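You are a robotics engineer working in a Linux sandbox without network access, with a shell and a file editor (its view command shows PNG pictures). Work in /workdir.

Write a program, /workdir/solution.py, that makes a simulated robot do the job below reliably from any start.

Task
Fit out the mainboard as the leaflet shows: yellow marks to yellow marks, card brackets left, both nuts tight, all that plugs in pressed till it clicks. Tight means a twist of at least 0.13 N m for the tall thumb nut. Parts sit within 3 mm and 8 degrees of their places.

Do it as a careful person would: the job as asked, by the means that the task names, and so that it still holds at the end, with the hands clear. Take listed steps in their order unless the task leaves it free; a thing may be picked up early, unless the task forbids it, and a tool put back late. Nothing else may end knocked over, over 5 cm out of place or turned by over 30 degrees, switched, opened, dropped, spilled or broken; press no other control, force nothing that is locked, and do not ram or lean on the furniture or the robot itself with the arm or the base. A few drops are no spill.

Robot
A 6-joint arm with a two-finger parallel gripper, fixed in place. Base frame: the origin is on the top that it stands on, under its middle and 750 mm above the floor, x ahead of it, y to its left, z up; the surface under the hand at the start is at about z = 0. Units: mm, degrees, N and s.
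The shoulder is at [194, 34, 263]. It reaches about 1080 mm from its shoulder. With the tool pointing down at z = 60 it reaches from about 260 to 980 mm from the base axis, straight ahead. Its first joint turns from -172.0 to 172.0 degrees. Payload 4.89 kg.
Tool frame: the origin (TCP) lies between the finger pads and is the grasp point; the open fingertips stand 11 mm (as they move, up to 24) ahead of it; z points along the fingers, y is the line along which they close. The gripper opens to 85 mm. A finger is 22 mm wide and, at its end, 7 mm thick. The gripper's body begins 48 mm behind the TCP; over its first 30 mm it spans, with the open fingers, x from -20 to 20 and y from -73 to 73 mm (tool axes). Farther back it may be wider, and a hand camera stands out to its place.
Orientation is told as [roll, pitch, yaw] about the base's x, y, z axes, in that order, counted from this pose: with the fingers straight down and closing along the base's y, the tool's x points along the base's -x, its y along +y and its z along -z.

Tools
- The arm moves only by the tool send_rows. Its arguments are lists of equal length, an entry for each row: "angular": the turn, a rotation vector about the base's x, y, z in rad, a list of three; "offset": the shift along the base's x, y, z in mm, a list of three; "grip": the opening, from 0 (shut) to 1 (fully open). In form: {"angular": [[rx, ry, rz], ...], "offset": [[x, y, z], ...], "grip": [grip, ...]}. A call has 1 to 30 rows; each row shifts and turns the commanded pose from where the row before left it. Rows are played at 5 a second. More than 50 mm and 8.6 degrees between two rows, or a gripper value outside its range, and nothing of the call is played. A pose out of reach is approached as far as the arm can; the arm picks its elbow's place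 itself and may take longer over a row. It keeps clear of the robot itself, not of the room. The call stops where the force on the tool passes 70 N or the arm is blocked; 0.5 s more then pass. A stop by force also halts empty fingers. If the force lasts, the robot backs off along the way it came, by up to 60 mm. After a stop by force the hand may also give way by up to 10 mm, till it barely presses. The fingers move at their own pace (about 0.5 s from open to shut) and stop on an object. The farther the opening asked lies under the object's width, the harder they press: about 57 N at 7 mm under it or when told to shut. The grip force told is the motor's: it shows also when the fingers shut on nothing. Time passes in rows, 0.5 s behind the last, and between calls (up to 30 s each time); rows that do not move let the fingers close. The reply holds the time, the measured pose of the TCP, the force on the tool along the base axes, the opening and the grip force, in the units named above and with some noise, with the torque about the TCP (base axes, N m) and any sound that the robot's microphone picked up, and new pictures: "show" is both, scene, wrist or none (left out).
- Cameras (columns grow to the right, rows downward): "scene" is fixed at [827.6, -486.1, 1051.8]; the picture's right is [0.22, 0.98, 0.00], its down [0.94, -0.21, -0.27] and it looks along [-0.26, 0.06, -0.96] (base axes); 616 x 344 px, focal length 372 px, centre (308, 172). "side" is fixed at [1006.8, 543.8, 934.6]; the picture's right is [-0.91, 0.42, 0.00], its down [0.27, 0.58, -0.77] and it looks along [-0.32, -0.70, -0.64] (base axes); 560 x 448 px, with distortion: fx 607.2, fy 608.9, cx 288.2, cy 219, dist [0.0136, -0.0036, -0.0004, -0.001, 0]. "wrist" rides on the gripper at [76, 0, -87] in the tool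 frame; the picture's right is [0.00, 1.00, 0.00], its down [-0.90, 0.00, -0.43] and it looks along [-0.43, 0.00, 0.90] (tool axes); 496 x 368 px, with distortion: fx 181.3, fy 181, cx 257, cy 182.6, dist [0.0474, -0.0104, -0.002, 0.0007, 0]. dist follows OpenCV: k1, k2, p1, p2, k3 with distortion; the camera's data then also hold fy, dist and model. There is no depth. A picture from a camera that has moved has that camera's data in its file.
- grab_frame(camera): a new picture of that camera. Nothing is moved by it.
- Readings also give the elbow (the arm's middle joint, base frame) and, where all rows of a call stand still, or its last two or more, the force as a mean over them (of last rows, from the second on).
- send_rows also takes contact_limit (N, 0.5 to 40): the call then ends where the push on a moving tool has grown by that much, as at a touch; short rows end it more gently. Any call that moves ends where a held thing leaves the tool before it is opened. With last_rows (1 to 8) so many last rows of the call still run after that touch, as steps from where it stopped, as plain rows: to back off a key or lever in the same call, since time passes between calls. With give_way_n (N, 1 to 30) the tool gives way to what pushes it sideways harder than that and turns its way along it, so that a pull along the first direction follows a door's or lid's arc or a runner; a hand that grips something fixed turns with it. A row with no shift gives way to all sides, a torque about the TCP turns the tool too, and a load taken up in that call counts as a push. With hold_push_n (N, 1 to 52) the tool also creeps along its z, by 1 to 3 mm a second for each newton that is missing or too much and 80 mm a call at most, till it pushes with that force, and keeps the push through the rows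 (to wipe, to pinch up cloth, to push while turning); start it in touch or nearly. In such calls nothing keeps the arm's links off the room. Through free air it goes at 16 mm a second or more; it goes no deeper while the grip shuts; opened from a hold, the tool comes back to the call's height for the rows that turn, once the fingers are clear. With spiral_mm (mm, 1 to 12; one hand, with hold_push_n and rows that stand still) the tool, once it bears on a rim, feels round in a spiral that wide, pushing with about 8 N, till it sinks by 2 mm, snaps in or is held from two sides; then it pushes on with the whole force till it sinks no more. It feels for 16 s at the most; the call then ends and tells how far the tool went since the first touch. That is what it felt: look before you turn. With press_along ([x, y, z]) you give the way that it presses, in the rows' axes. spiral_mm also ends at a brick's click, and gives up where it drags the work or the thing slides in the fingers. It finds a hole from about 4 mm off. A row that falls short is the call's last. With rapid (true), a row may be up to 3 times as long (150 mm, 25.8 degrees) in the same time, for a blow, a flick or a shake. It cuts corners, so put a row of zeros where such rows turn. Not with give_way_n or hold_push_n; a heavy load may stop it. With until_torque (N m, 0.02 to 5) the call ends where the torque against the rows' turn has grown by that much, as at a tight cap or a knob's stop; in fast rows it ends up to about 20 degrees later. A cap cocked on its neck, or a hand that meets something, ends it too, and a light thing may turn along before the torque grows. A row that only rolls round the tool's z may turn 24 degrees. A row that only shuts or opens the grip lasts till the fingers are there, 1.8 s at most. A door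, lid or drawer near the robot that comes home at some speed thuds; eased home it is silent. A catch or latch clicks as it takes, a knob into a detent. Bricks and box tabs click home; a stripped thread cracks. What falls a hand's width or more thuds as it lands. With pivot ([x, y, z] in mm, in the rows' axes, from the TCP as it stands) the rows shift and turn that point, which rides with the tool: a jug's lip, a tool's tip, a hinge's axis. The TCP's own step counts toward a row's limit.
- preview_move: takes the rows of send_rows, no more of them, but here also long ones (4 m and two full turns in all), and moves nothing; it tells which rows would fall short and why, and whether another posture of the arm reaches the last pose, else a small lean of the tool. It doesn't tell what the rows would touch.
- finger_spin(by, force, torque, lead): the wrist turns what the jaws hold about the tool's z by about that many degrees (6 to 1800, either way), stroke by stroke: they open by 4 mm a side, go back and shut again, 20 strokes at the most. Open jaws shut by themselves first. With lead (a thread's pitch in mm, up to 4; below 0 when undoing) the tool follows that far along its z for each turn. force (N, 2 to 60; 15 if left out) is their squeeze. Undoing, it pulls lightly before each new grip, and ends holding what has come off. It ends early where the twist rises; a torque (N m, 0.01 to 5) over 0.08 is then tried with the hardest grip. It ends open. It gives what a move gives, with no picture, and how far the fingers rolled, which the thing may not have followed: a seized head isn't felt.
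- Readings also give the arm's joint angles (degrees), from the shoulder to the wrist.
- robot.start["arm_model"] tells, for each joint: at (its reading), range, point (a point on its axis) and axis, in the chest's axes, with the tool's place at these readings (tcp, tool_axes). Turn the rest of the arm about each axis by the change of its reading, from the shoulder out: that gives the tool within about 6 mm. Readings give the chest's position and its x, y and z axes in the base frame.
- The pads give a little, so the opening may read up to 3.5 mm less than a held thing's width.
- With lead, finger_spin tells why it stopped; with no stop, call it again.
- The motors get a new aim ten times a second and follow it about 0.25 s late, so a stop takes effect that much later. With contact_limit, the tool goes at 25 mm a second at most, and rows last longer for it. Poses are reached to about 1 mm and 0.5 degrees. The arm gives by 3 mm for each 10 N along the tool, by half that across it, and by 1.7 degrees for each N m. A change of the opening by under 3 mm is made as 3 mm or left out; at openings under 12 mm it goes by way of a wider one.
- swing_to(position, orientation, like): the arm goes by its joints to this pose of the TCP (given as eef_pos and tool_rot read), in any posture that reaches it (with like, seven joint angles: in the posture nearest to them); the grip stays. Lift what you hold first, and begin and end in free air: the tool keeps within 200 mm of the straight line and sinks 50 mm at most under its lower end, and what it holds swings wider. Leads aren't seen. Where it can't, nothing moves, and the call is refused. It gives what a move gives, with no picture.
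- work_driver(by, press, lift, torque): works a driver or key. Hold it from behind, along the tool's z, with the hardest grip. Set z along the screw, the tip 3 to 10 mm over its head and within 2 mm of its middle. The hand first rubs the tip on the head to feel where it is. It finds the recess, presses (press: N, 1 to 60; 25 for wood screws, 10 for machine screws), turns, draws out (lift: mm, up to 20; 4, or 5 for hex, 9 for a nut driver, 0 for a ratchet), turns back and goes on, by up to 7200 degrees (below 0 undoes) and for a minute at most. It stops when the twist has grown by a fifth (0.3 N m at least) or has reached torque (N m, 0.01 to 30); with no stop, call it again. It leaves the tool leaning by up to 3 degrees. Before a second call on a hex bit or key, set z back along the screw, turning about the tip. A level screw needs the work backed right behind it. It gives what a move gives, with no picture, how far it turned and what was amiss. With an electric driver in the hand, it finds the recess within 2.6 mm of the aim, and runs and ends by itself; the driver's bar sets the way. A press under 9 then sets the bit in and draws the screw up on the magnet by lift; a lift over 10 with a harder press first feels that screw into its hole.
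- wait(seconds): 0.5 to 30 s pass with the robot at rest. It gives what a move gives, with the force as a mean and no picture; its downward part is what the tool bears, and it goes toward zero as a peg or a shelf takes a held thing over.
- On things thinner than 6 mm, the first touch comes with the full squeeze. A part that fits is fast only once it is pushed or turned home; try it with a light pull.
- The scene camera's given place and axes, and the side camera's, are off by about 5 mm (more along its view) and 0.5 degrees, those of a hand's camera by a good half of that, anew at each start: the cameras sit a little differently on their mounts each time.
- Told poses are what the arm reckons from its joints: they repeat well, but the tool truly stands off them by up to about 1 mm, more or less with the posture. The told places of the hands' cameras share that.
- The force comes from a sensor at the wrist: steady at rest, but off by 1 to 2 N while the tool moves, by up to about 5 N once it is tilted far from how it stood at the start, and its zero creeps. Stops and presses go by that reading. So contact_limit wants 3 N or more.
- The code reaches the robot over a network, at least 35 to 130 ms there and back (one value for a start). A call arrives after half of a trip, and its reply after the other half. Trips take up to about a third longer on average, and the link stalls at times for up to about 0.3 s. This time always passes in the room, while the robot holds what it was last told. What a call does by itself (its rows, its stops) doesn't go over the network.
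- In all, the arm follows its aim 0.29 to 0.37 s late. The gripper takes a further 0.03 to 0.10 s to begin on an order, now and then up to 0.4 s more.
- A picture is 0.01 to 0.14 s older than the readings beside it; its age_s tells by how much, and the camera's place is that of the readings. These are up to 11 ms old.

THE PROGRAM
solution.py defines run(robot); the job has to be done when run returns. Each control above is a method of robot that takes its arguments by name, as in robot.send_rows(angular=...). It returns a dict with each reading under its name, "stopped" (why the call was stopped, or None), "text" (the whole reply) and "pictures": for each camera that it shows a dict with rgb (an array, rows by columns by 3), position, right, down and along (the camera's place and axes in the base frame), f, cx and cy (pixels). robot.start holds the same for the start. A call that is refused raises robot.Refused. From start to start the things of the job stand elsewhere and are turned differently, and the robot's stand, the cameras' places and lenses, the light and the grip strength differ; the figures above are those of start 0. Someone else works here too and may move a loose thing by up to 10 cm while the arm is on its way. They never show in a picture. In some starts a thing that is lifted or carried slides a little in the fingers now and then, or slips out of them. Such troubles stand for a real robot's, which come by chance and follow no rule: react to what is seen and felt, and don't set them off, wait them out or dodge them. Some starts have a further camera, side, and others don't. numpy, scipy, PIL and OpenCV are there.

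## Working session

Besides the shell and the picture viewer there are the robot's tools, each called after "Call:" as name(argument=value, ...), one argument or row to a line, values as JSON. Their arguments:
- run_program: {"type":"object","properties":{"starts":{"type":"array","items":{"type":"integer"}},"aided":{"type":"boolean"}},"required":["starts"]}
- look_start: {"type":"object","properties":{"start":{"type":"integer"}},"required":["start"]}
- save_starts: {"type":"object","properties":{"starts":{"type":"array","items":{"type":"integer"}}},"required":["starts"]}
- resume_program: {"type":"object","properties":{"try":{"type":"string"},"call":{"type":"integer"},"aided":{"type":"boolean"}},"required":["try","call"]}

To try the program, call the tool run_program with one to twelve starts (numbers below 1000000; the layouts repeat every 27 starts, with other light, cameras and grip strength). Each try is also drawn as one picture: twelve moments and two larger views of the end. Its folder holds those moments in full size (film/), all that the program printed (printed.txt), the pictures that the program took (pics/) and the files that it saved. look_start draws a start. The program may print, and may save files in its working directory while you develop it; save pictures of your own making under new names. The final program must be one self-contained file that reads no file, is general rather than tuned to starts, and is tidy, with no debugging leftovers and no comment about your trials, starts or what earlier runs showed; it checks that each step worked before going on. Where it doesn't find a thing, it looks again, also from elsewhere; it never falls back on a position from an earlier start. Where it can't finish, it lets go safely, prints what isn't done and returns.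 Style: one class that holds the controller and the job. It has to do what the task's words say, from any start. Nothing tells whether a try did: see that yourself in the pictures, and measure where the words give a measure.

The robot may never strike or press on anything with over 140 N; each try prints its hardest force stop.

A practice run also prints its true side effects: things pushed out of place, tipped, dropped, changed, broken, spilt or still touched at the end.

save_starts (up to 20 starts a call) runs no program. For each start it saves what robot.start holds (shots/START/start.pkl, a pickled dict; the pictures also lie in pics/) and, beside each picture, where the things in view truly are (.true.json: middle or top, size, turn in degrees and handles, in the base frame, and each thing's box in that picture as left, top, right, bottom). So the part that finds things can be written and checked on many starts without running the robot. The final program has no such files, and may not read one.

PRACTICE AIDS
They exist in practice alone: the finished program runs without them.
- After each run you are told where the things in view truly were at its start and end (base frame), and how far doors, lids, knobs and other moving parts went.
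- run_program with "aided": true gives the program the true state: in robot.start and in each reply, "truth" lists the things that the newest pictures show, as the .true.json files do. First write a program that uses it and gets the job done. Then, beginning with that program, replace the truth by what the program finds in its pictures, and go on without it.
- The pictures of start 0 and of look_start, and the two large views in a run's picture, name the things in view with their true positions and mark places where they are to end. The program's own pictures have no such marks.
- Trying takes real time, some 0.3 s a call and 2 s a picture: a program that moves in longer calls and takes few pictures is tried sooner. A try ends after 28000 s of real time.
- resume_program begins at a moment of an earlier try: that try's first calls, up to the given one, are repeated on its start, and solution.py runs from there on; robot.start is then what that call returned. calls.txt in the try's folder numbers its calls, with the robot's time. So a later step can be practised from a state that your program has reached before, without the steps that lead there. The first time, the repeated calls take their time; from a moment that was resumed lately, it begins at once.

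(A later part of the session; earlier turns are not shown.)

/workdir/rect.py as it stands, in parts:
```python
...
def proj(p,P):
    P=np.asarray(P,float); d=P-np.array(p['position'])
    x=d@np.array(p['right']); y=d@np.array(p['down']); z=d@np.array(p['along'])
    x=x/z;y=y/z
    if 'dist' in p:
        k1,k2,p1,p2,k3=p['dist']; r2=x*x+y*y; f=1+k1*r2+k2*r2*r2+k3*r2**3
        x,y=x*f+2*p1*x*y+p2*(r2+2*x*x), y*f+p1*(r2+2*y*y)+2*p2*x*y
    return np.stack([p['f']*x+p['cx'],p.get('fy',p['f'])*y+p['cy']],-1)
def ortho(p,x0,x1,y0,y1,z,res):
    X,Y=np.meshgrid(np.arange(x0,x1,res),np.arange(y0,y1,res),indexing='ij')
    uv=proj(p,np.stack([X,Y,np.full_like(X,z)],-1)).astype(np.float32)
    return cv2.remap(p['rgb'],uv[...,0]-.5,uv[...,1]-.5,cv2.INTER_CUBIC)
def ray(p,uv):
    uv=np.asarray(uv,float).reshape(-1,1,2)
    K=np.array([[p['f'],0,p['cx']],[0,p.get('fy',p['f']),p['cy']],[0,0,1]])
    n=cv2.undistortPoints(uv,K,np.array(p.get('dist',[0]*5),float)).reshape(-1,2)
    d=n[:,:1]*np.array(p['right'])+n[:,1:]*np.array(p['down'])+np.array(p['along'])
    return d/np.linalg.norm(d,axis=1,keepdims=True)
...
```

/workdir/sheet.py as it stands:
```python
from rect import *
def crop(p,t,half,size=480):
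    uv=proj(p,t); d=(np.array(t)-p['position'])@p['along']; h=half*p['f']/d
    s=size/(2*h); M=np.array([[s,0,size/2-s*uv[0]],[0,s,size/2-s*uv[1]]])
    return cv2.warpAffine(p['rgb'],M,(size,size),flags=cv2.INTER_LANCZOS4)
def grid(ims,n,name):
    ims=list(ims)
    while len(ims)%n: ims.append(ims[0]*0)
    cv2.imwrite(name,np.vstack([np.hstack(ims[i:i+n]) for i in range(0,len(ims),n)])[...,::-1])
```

View /workdir/v/a.png

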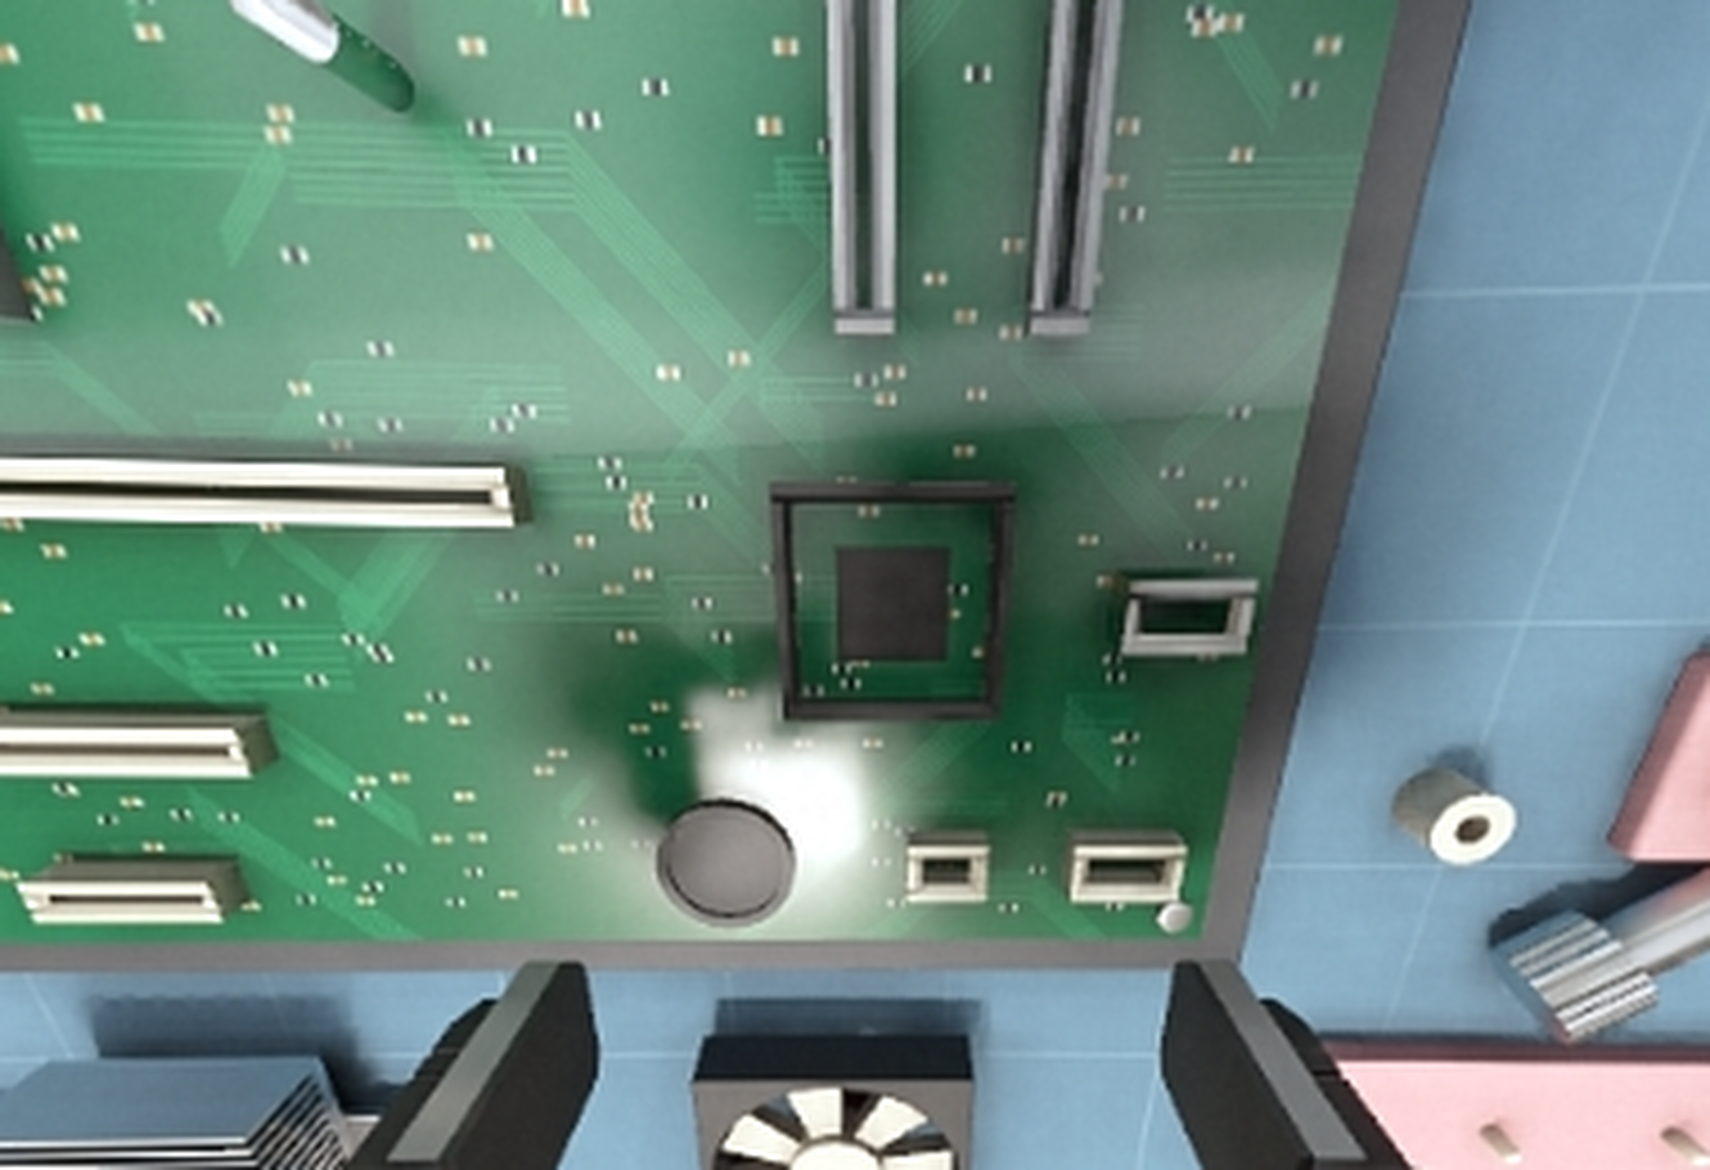

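View /workdir/v/b.png

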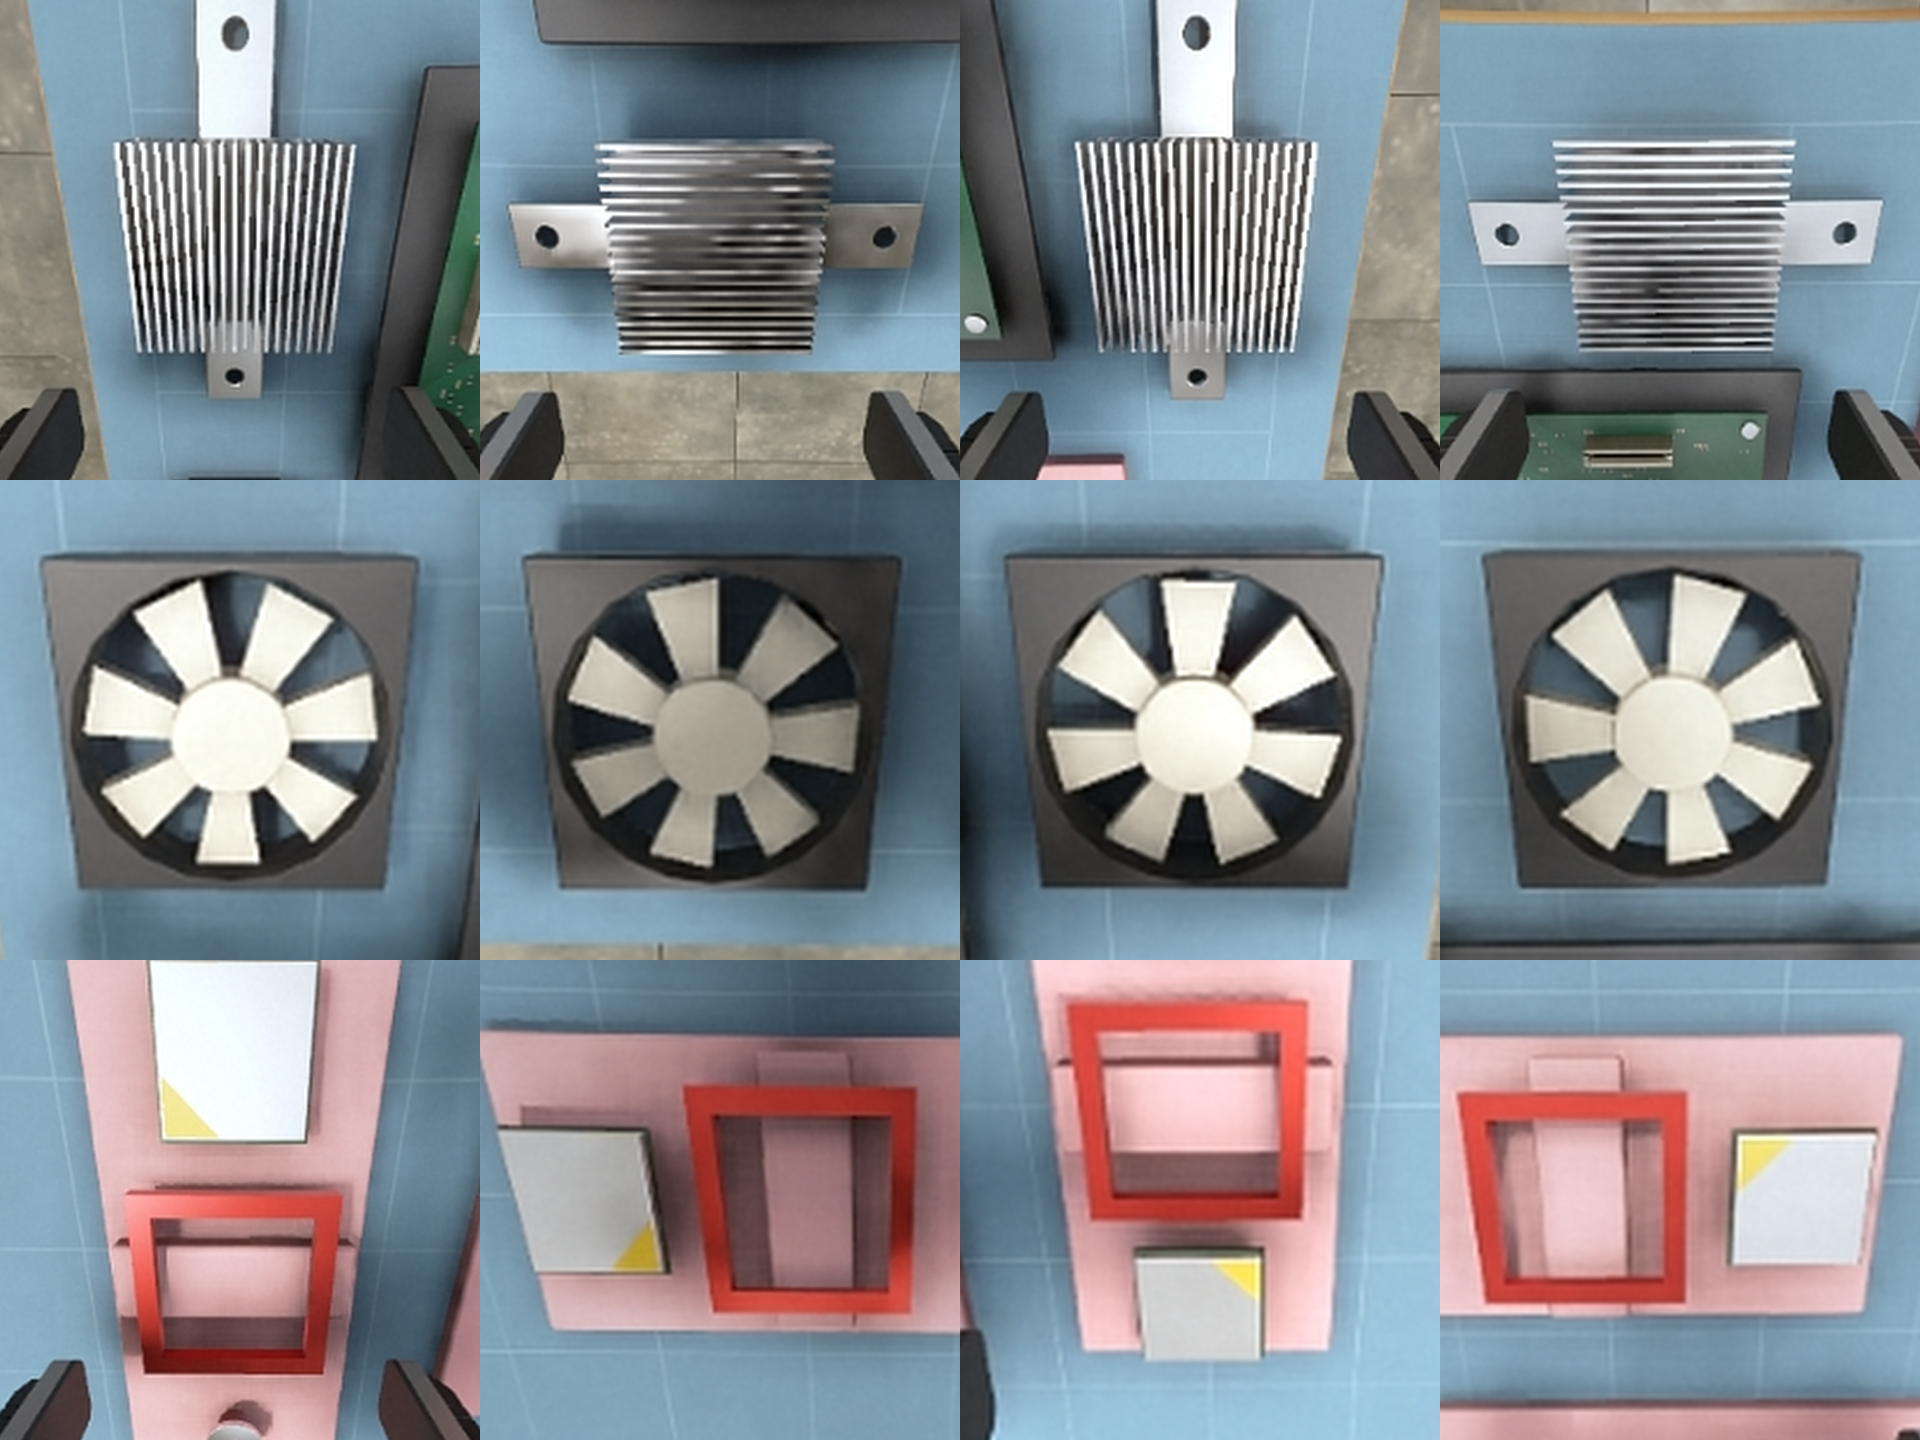

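View /workdir/v/c.png

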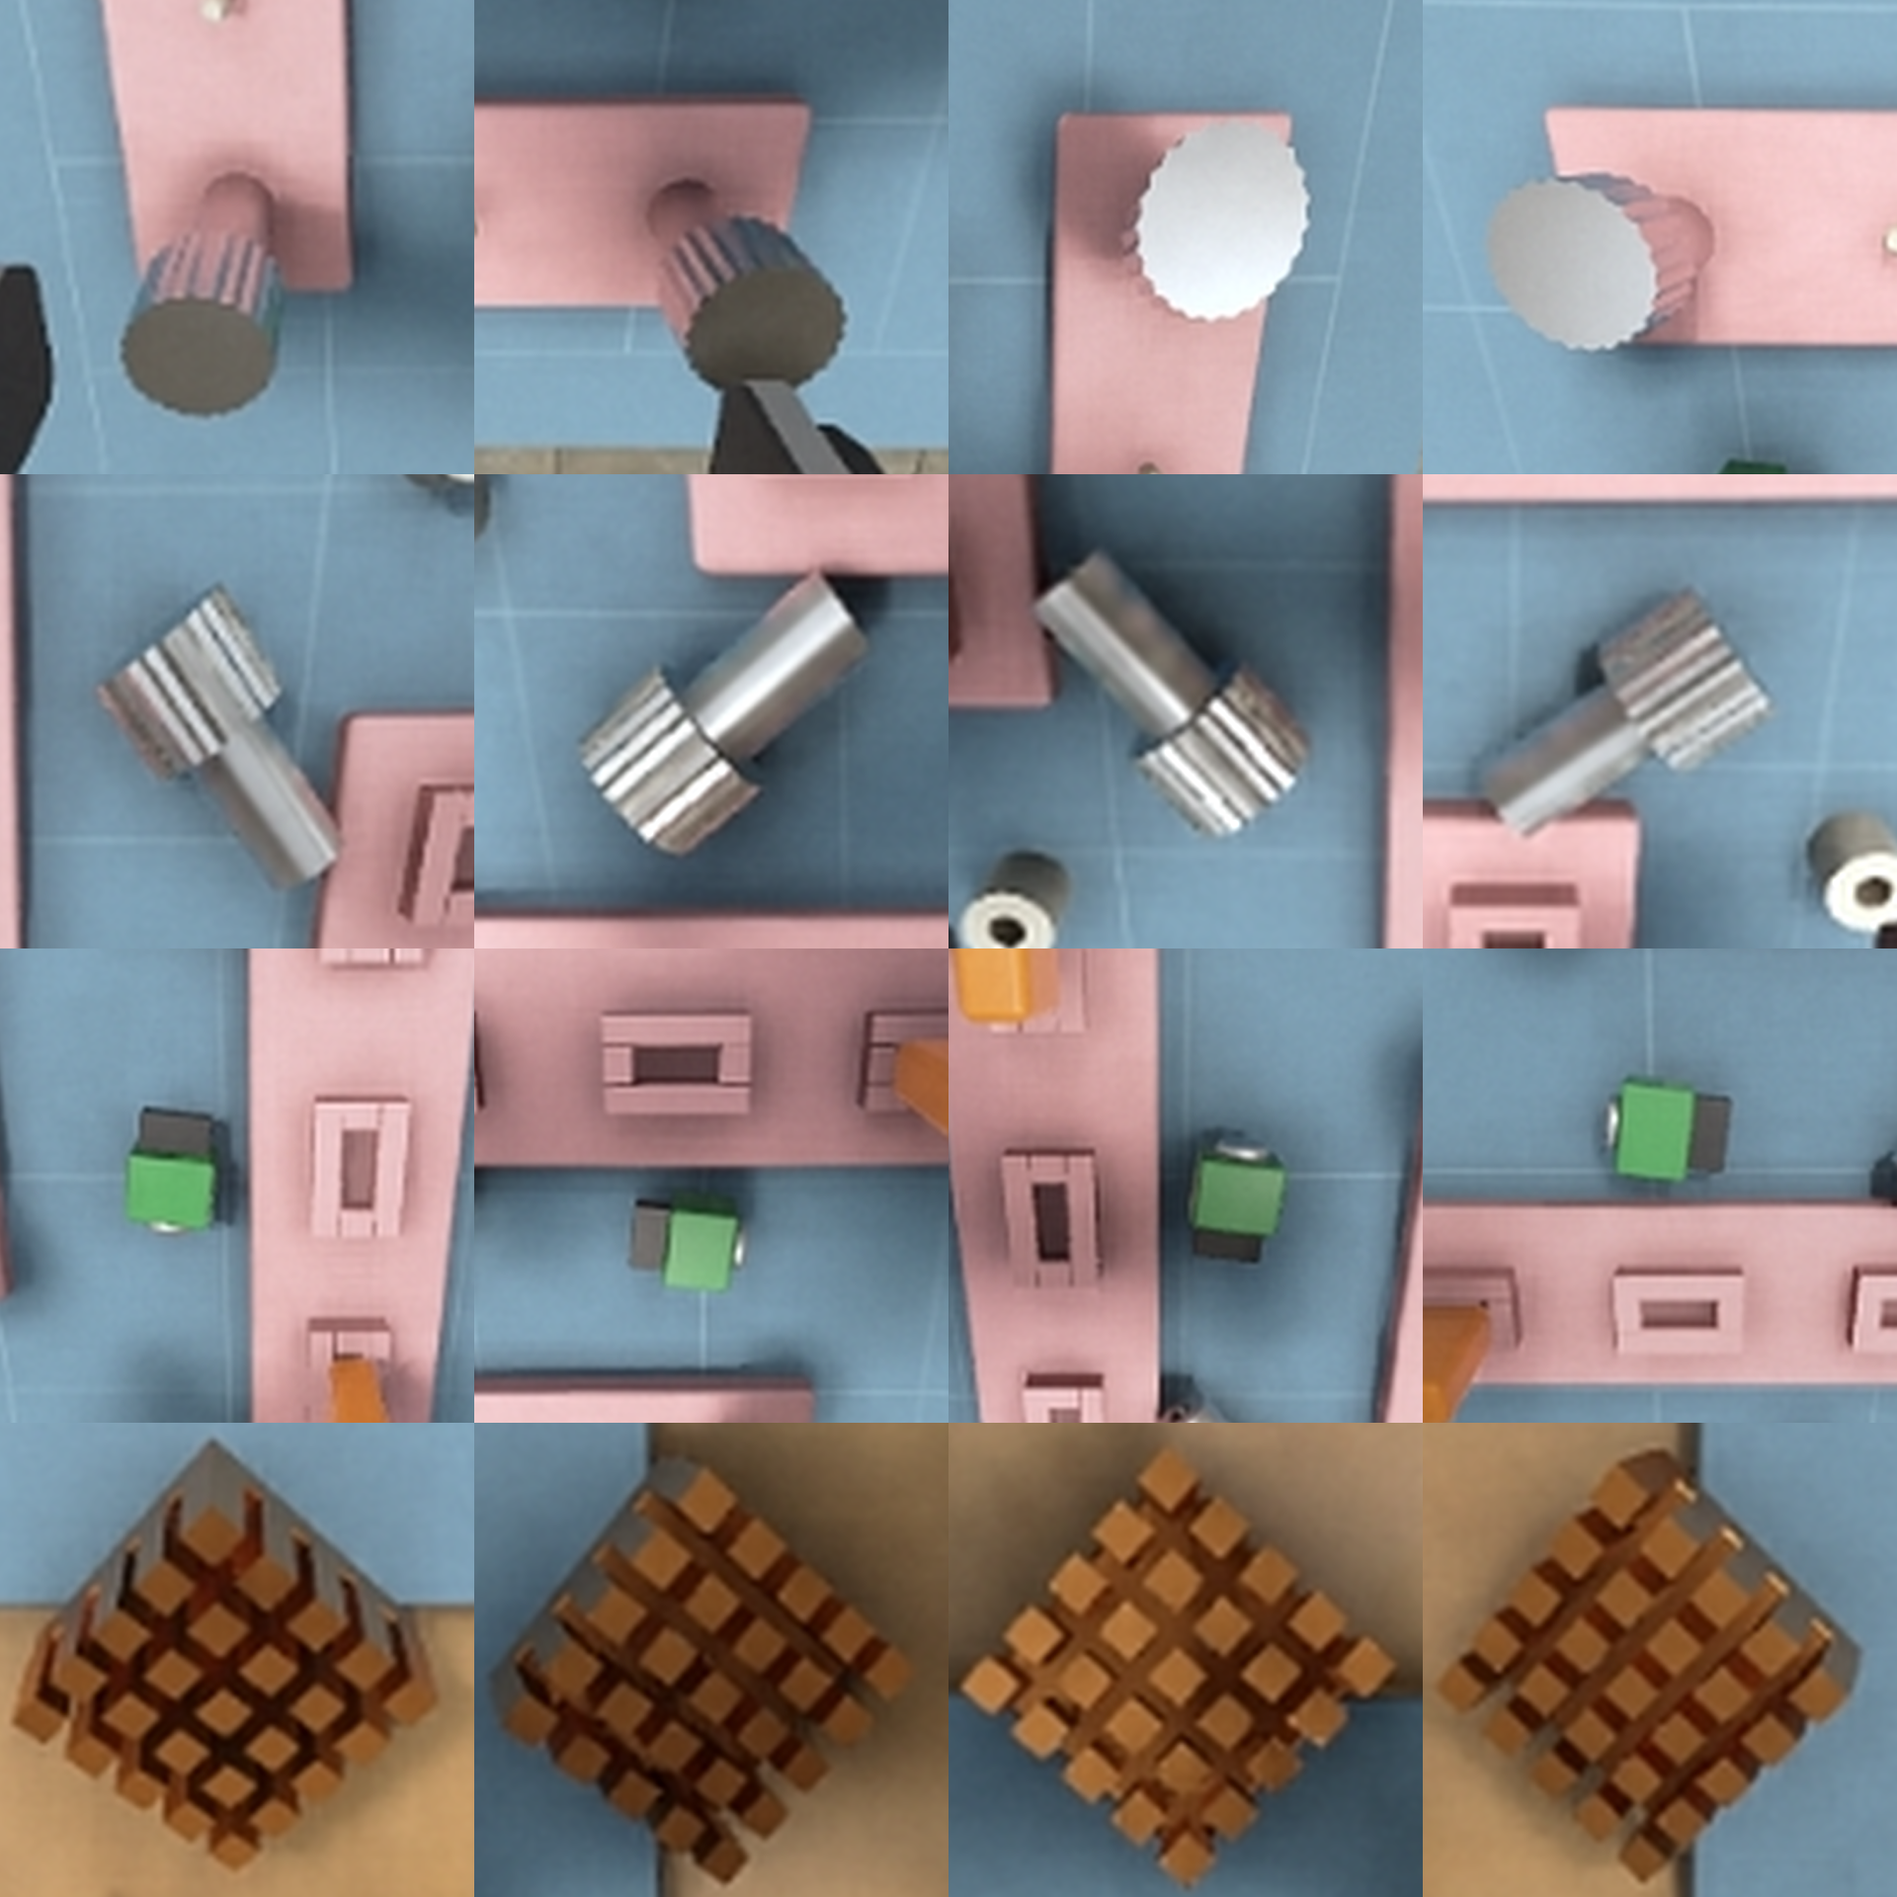

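```bash
cd /workdir; cat > ba.py <<'E'
from sheet import *
from scipy.spatial import cKDTree
from scipy.spatial.transform import Rotation as Rot
from scipy.optimize import least_squares
from scipy import ndimage as ndi
def camR(p):
    R=np.array([p['right'],p['down'],p['along']]).T; u,s,v=np.linalg.svd(R); return u@v
def adj(p,d):
    R=camR(p); q=dict(p); q['position']=np.array(p['position'])+R@d[:3]; R=R@Rot.from_rotvec(np.array(d[3:6])/100).as_matrix()
    q['right'],q['down'],q['along']=R.T; return q
def specks(p,c,z,res=0.4,half=122):
    im=ortho(p,c[0]-half,c[0]+half,c[1]-half,c[1]+half,z,res).astype(np.float32)
    r=im[...,0]
    d=cv2.GaussianBlur(r,(0,0),1.1/res)-cv2.GaussianBlur(r,(0,0),2.2/res)
    bg=cv2.medianBlur(im.astype(np.uint8),21).astype(np.float32)
    green=(bg[...,1]>bg[...,0]+12)&(bg[...,1]>bg[...,2]+5)
    green=ndi.minimum_filter(green,int(4/res))
    m=(d==ndi.maximum_filter(d,int(4/res)))&(d>4)&green
    I,J=np.nonzero(m[2:-2,2:-2]);I+=2;J+=2
    di=(d[I+1,J]-d[I-1,J])/2/(2*d[I,J]-d[I+1,J]-d[I-1,J]); dj=(d[I,J+1]-d[I,J-1])/2/(2*d[I,J]-d[I,J+1]-d[I,J-1])
    return np.stack([c[0]-half+(I+di)*res,c[1]-half+(J+dj)*res,np.full(len(I),z)],1),d[I,J]
def onplane(p,uv,z):
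    d=ray(p,uv); return p['position']+d*((z-p['position'][2])/d[:,2:])
E
python3 - <<'E'
from ba import *
L=pickle.load(open('runs/005_start6/log.pkl','rb'))
B=[o['pictures']['wrist'] for t,o in L if t[0] in('board','boardhi')]
print(L[1][1]['text'],B[1].keys())
ims=[]
for z in (14,16,18,20):
    a=np.median([ortho(p,400,690,-545,-255,z,.4) for p in B[1:5]+B[6:10]+B[11:15]+B[16:20]],axis=0).astype(np.uint8); ims.append(a)
grid(ims,2,'v/a.png')
for p in B: print(len(specks(p,(546,-400),16)[0]),end=' ')
E
```

```text
taken dict_keys(['position', 'right', 'down', 'along', 'f', 'cx', 'cy', 'fy', 'dist', 'model', 'age_s', 'rgb'])
272 195 154 144 240 267 203 232 161 163 266 118 239 253 131 285 134 142 250 218 
```

View /workdir/v/a.png

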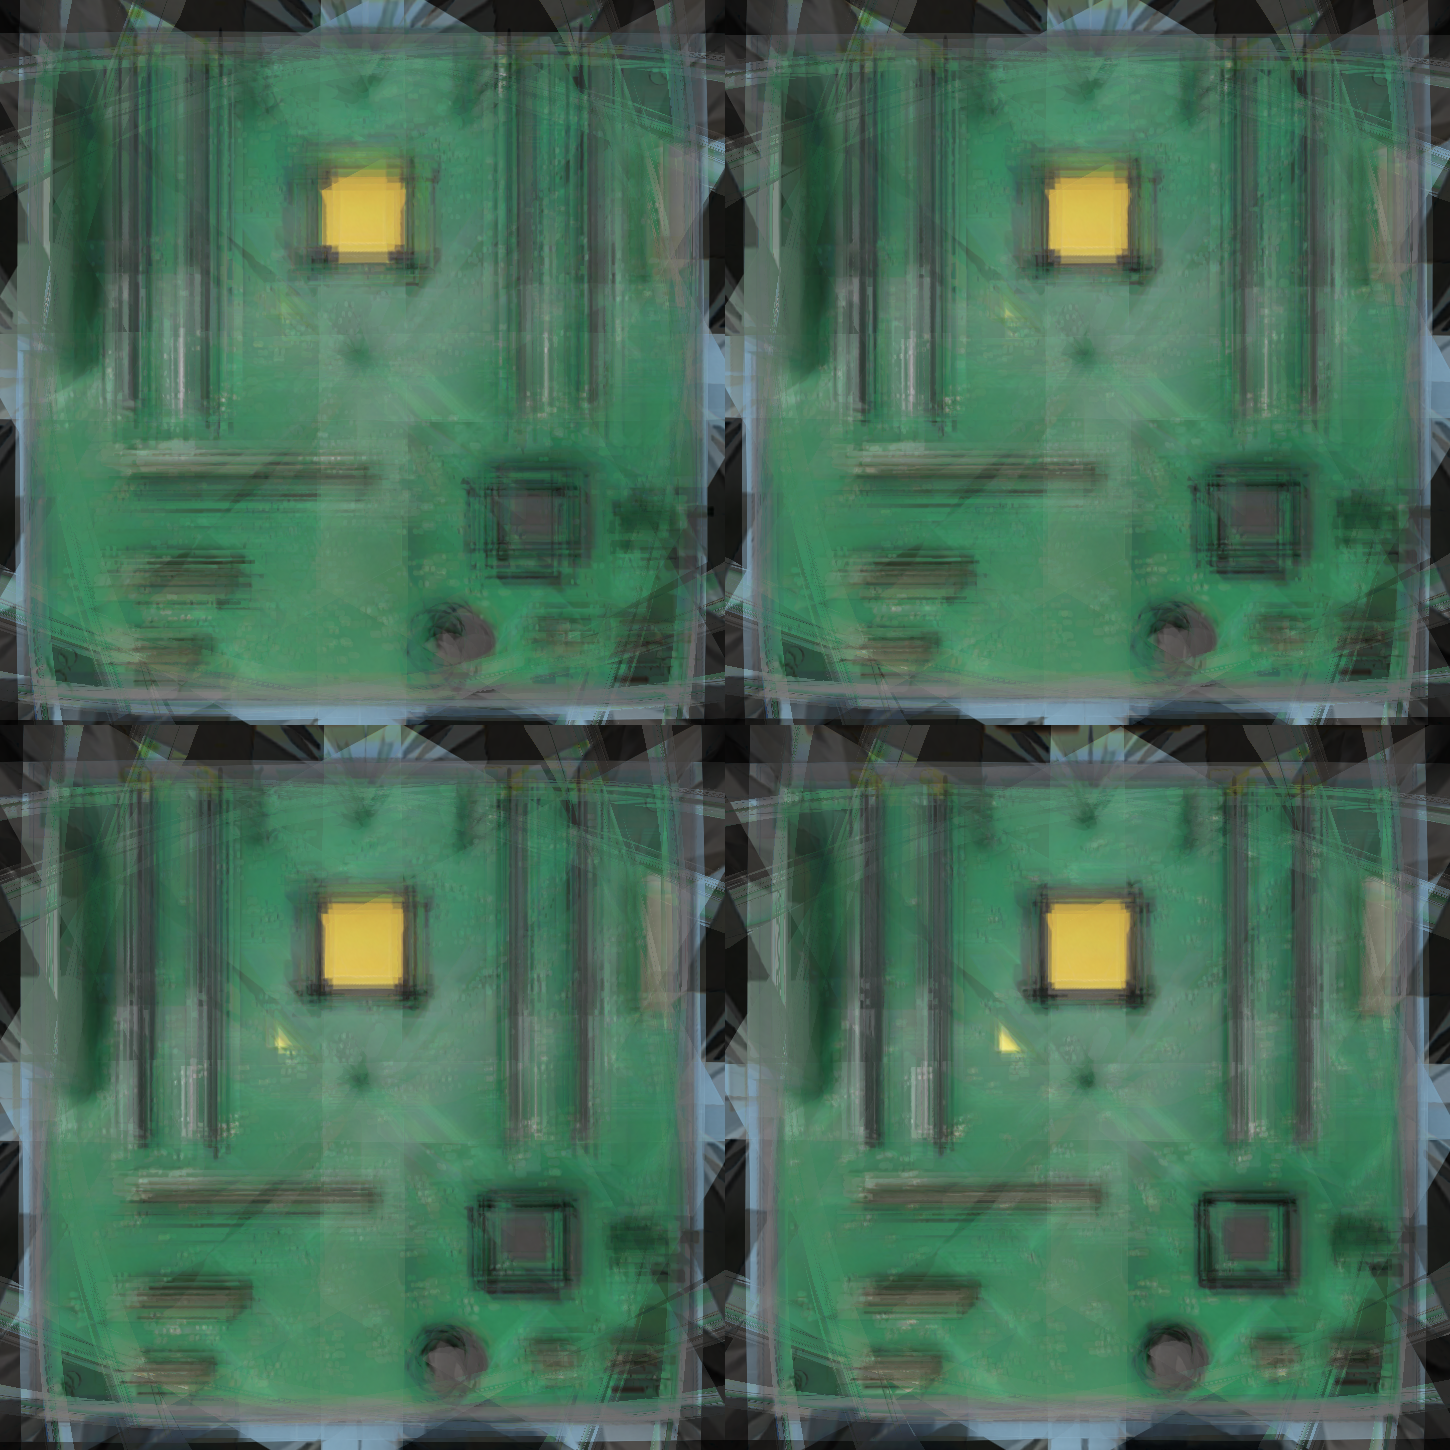

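```bash
cd /workdir; cat > ba1.py <<'E'
from ba import *
L=pickle.load(open('runs/005_start6/log.pkl','rb'))
B=[o['pictures']['wrist'] for t,o in L if t[0] in('board','boardhi')]
UV=[]
for p in B:
    P,w=specks(p,(546,-400),22); uv=proj(p,P); k=(uv[:,0]>30)&(uv[:,0]<466)&(uv[:,1]>5)&(uv[:,1]<260)&(w>6); UV.append(uv[k])
def pts(d,z): return [onplane(adj(p,d),uv,z)[:,:2] for p,uv in zip(B,UV)]
def score(d,z,r=1.2):
    t=cKDTree(np.vstack(pts(d,z))); return t.count_neighbors(t,r)
best=sorted([(score(np.array([a,b,0,0,0,0]),z),a,b,z) for a in np.arange(-4,4.1,1) for b in np.arange(-4,4.1,1) for z in np.arange(18,28,1.)])[::-1]
print(best[:4])
_,a,b,z=best[0]; d=np.array([a,b,0,0,0,0.])
for r in (1.5,1.0,.8):
    P=pts(d,z); A=np.vstack(P); vi=np.concatenate([[i]*len(q) for i,q in enumerate(P)]); uv=np.vstack(UV)
    t=cKDTree(A); n=np.array([len(x) for x in t.query_ball_point(A,r)]); lab=-np.ones(len(A),int); k=0
    for i in np.argsort(-n):
        if lab[i]>=0 or n[i]<5: continue
        c=A[t.query_ball_point(A[i],r)].mean(0); j=[q for q in t.query_ball_point(c,r) if lab[q]<0]
        if len(j)>=5: lab[j]=k;k+=1
    ok=lab>=0
    def res(x,per=None):
        A=np.vstack([onplane(adj(adj(p,x[:6]),per[i]) if per is not None else adj(p,x[:6]),u,x[6])[:,:2] for i,(p,u) in enumerate(zip(B,UV))])[ok]
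        l=lab[ok]; M=np.stack([np.bincount(l,A[:,i])/np.bincount(l) for i in (0,1)],1)
        res.M=M
        return (A-M[l]).ravel()
    s=least_squares(lambda x:np.r_[res(x),x[2]*.1],np.r_[d,z],loss='soft_l1',f_scale=.2); d=s.x[:6]; z=s.x[6]
    e=res(s.x).reshape(-1,2); print(k,ok.sum(),s.x.round(2),e.std(0))
for i in range(len(B)): print(i,e[vi[ok]==i].mean(0).round(2),e[vi[ok]==i].std(0).round(2),B[i]['age_s'])
s2=least_squares(lambda y:np.r_[res(s.x,y.reshape(-1,6)),y*.3],np.zeros(6*len(B)),loss='soft_l1',f_scale=.2)
e=res(s.x,s2.x.reshape(-1,6)); print(e.std(),np.median(np.abs(e))); print(s2.x.reshape(-1,6).round(2))
pickle.dump((d,z,s2.x.reshape(-1,6),res.M,np.bincount(lab[ok])),open('cal6.pkl','wb'))
E
time python3 ba1.py
```

```text
[(25967, np.float64(1.0), np.float64(-2.0), np.float64(20.0)), (25897, np.float64(1.0), np.float64(-1.0), np.float64(22.0)), (24671, np.float64(1.0), np.float64(-2.0), np.float64(21.0)), (24499, np.float64(1.0), np.float64(-1.0), np.float64(21.0))]
254 2639 [ 0.97 -6.22 10.    0.05 -0.01  0.24  9.83] [0.18767826 0.45186542]
264 2533 [ 9.600e-01 -6.550e+00  1.072e+01  4.000e-02 -1.000e-02  2.500e-01
  9.060e+00] [0.13998288 0.28818575]
265 2498 [ 9.600e-01 -6.370e+00  1.035e+01  4.000e-02 -1.000e-02  2.600e-01
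  9.470e+00] [0.13580782 0.25444754]
0 [-0.01  0.08] [0.13 0.31] 0.022
1 [-0.05 -0.01] [0.07 0.26] 0.029
2 [0.09 0.08] [0.09 0.17] 0.036
3 [-0.07 -0.26] [0.09 0.19] 0.043
4 [0.08 0.04] [0.09 0.22] 0.03
5 [-0.01  0.06] [0.18 0.29] 0.019
6 [ 0.03 -0.05] [0.11 0.2 ] 0.036
7 [ 0.04 -0.03] [0.13 0.23] 0.019
8 [-0.13  0.06] [0.11 0.2 ] 0.036
9 [-0.08 -0.14] [0.07 0.16] 0.03
10 [-0.01  0.06] [0.12 0.28] 0.024
11 [ 0.07 -0.13] [0.08 0.17] 0.041
12 [ 0.02 -0.08] [0.09 0.25] 0.025
13 [ 0.14 -0.05] [0.09 0.23] 0.018
14 [-0.03  0.06] [0.07 0.22] 0.025
15 [-0.05  0.1 ] [0.14 0.28] 0.035
16 [-0.05  0.09] [0.11 0.22] 0.025
17 [-0.19 -0.1 ] [0.1  0.19] 0.032
18 [ 0.06 -0.08] [0.11 0.2 ] 0.016
19 [0.09 0.09] [0.09 0.21] 0.042
0.17846366598630506 0.0770968318270775
[[ 0.28 -0.01  0.3   0.15 -0.14 -0.05]
 [-0.21 -0.    0.17  0.07  0.01  0.  ]
 [-0.13 -0.34  0.14  0.04  0.02  0.  ]
 [-0.15  0.06  0.22  0.07  0.07  0.01]
 [ 0.2   0.02  0.19  0.1  -0.02 -0.02]
 [-0.28 -0.13  0.4  -0.04  0.02 -0.04]
 [ 0.2  -0.07  0.25 -0.09 -0.11 -0.04]
 [-0.04 -0.1   0.24 -0.08 -0.12 -0.01]
 [-0.21 -0.11  0.1  -0.12 -0.05 -0.03]
 [ 0.2  -0.04  0.21 -0.01 -0.08 -0.02]
 [-0.07  0.03  0.4  -0.05  0.05  0.05]
 [-0.03 -0.13  0.22 -0.01  0.05  0.05]
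 [ 0.16 -0.08  0.25 -0.14 -0.02 -0.02]
 [-0.17 -0.14  0.3  -0.19 -0.01 -0.  ]
 [ 0.05  0.07  0.33 -0.01 -0.06  0.01]
 [-0.02 -0.02  0.49  0.09  0.12  0.06]
 [-0.32 -0.29  0.12 -0.08  0.24  0.14]
 [ 0.15 -0.32  0.16  0.05  0.02  0.04]
 [ 0.04  0.06  0.2   0.01  0.07  0.05]
 [-0.15  0.02  0.19 -0.06  0.18  0.04]]
real	0m6.514s
user	0m7.974s
sys	0m0.274s
```

```bash
cd /workdir; python3 -c "import torch" 2>&1|tail -1; pip list 2>/dev/null | head -40; cat > d6.py <<'E'
from ba import *
L=pickle.load(open('runs/005_start6/log.pkl','rb'))
d,z,per,M,cnt=pickle.load(open('cal6.pkl','rb'))
ZB=21.6
d=d.copy(); d[:3]-= (ZB-z)*np.array([0,-.43,.9028])
V={}
i=0
for t,o in L:
    p=adj(o['pictures']['wrist'],d)
    if t[0] in('board','boardhi'): p=adj(p,per[i]); i+=1
    V.setdefault(t[0],[]).append(p)
def valid(p,P):
    uv=proj(p,P); dep=(P-p['position'])@p['along']
    return (dep>20)&(uv[...,0]>5)&(uv[...,0]<490)&(uv[...,1]>2)&((uv[...,1]<208)|((np.abs(uv[...,0]-257)<58)&(uv[...,1]<280)))
def med(ps,x0,x1,y0,y1,z,res,maxlean=50,f=np.nanmedian):
    X,Y=np.meshgrid(np.arange(x0,x1,res),np.arange(y0,y1,res),indexing='ij'); P=np.stack([X,Y,X*0+z],-1)
    S=[]
    for p in ps:
        a=ortho(p,x0,x1,y0,y1,z,res).astype(np.float32); v=P-p['position']
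        ok=valid(p,P)&(np.hypot(v[...,0],v[...,1])<-v[...,2]*np.tan(np.radians(maxlean))); a[~ok]=np.nan; S.append(a)
    import warnings; warnings.simplefilter('ignore')
    return np.nan_to_num(f(S,axis=0)).astype(np.uint8)
def ruler(im,x0,y0,res,step=10,o=(0,0),txt=''):
    im=im.copy()
    for a in range(-1000,1000,step):
        i=int(round((a+o[0]-x0)/res)); j=int(round((a+o[1]-y0)/res))
        if 0<=i<im.shape[0]: cv2.line(im,(0,i),(8,i),(255,255,0)); cv2.putText(im,str(a),(9,i+4),0,.4,(255,255,0))
        if 0<=j<im.shape[1]: cv2.line(im,(j,0),(j,8),(255,255,0)); cv2.putText(im,str(a),(j-10,20),0,.4,(255,255,0))
    cv2.putText(im,txt,(40,im.shape[0]-10),0,.7,(255,0,0),2)
    return im
E
python3 - <<'E'
from d6 import *
print(d)
im=med(V['board'],406,686,-540,-260,ZB,1/6,45)
cv2.imwrite('v/a.png',ruler(im,406,-540,1/6,10,(546,-400))[...,::-1])
E
```

```text
ModuleNotFoundError: No module named 'torch'
[ 0.96439072 -1.16072398 -0.59642643  0.04278124 -0.00965067  0.25732485]
```

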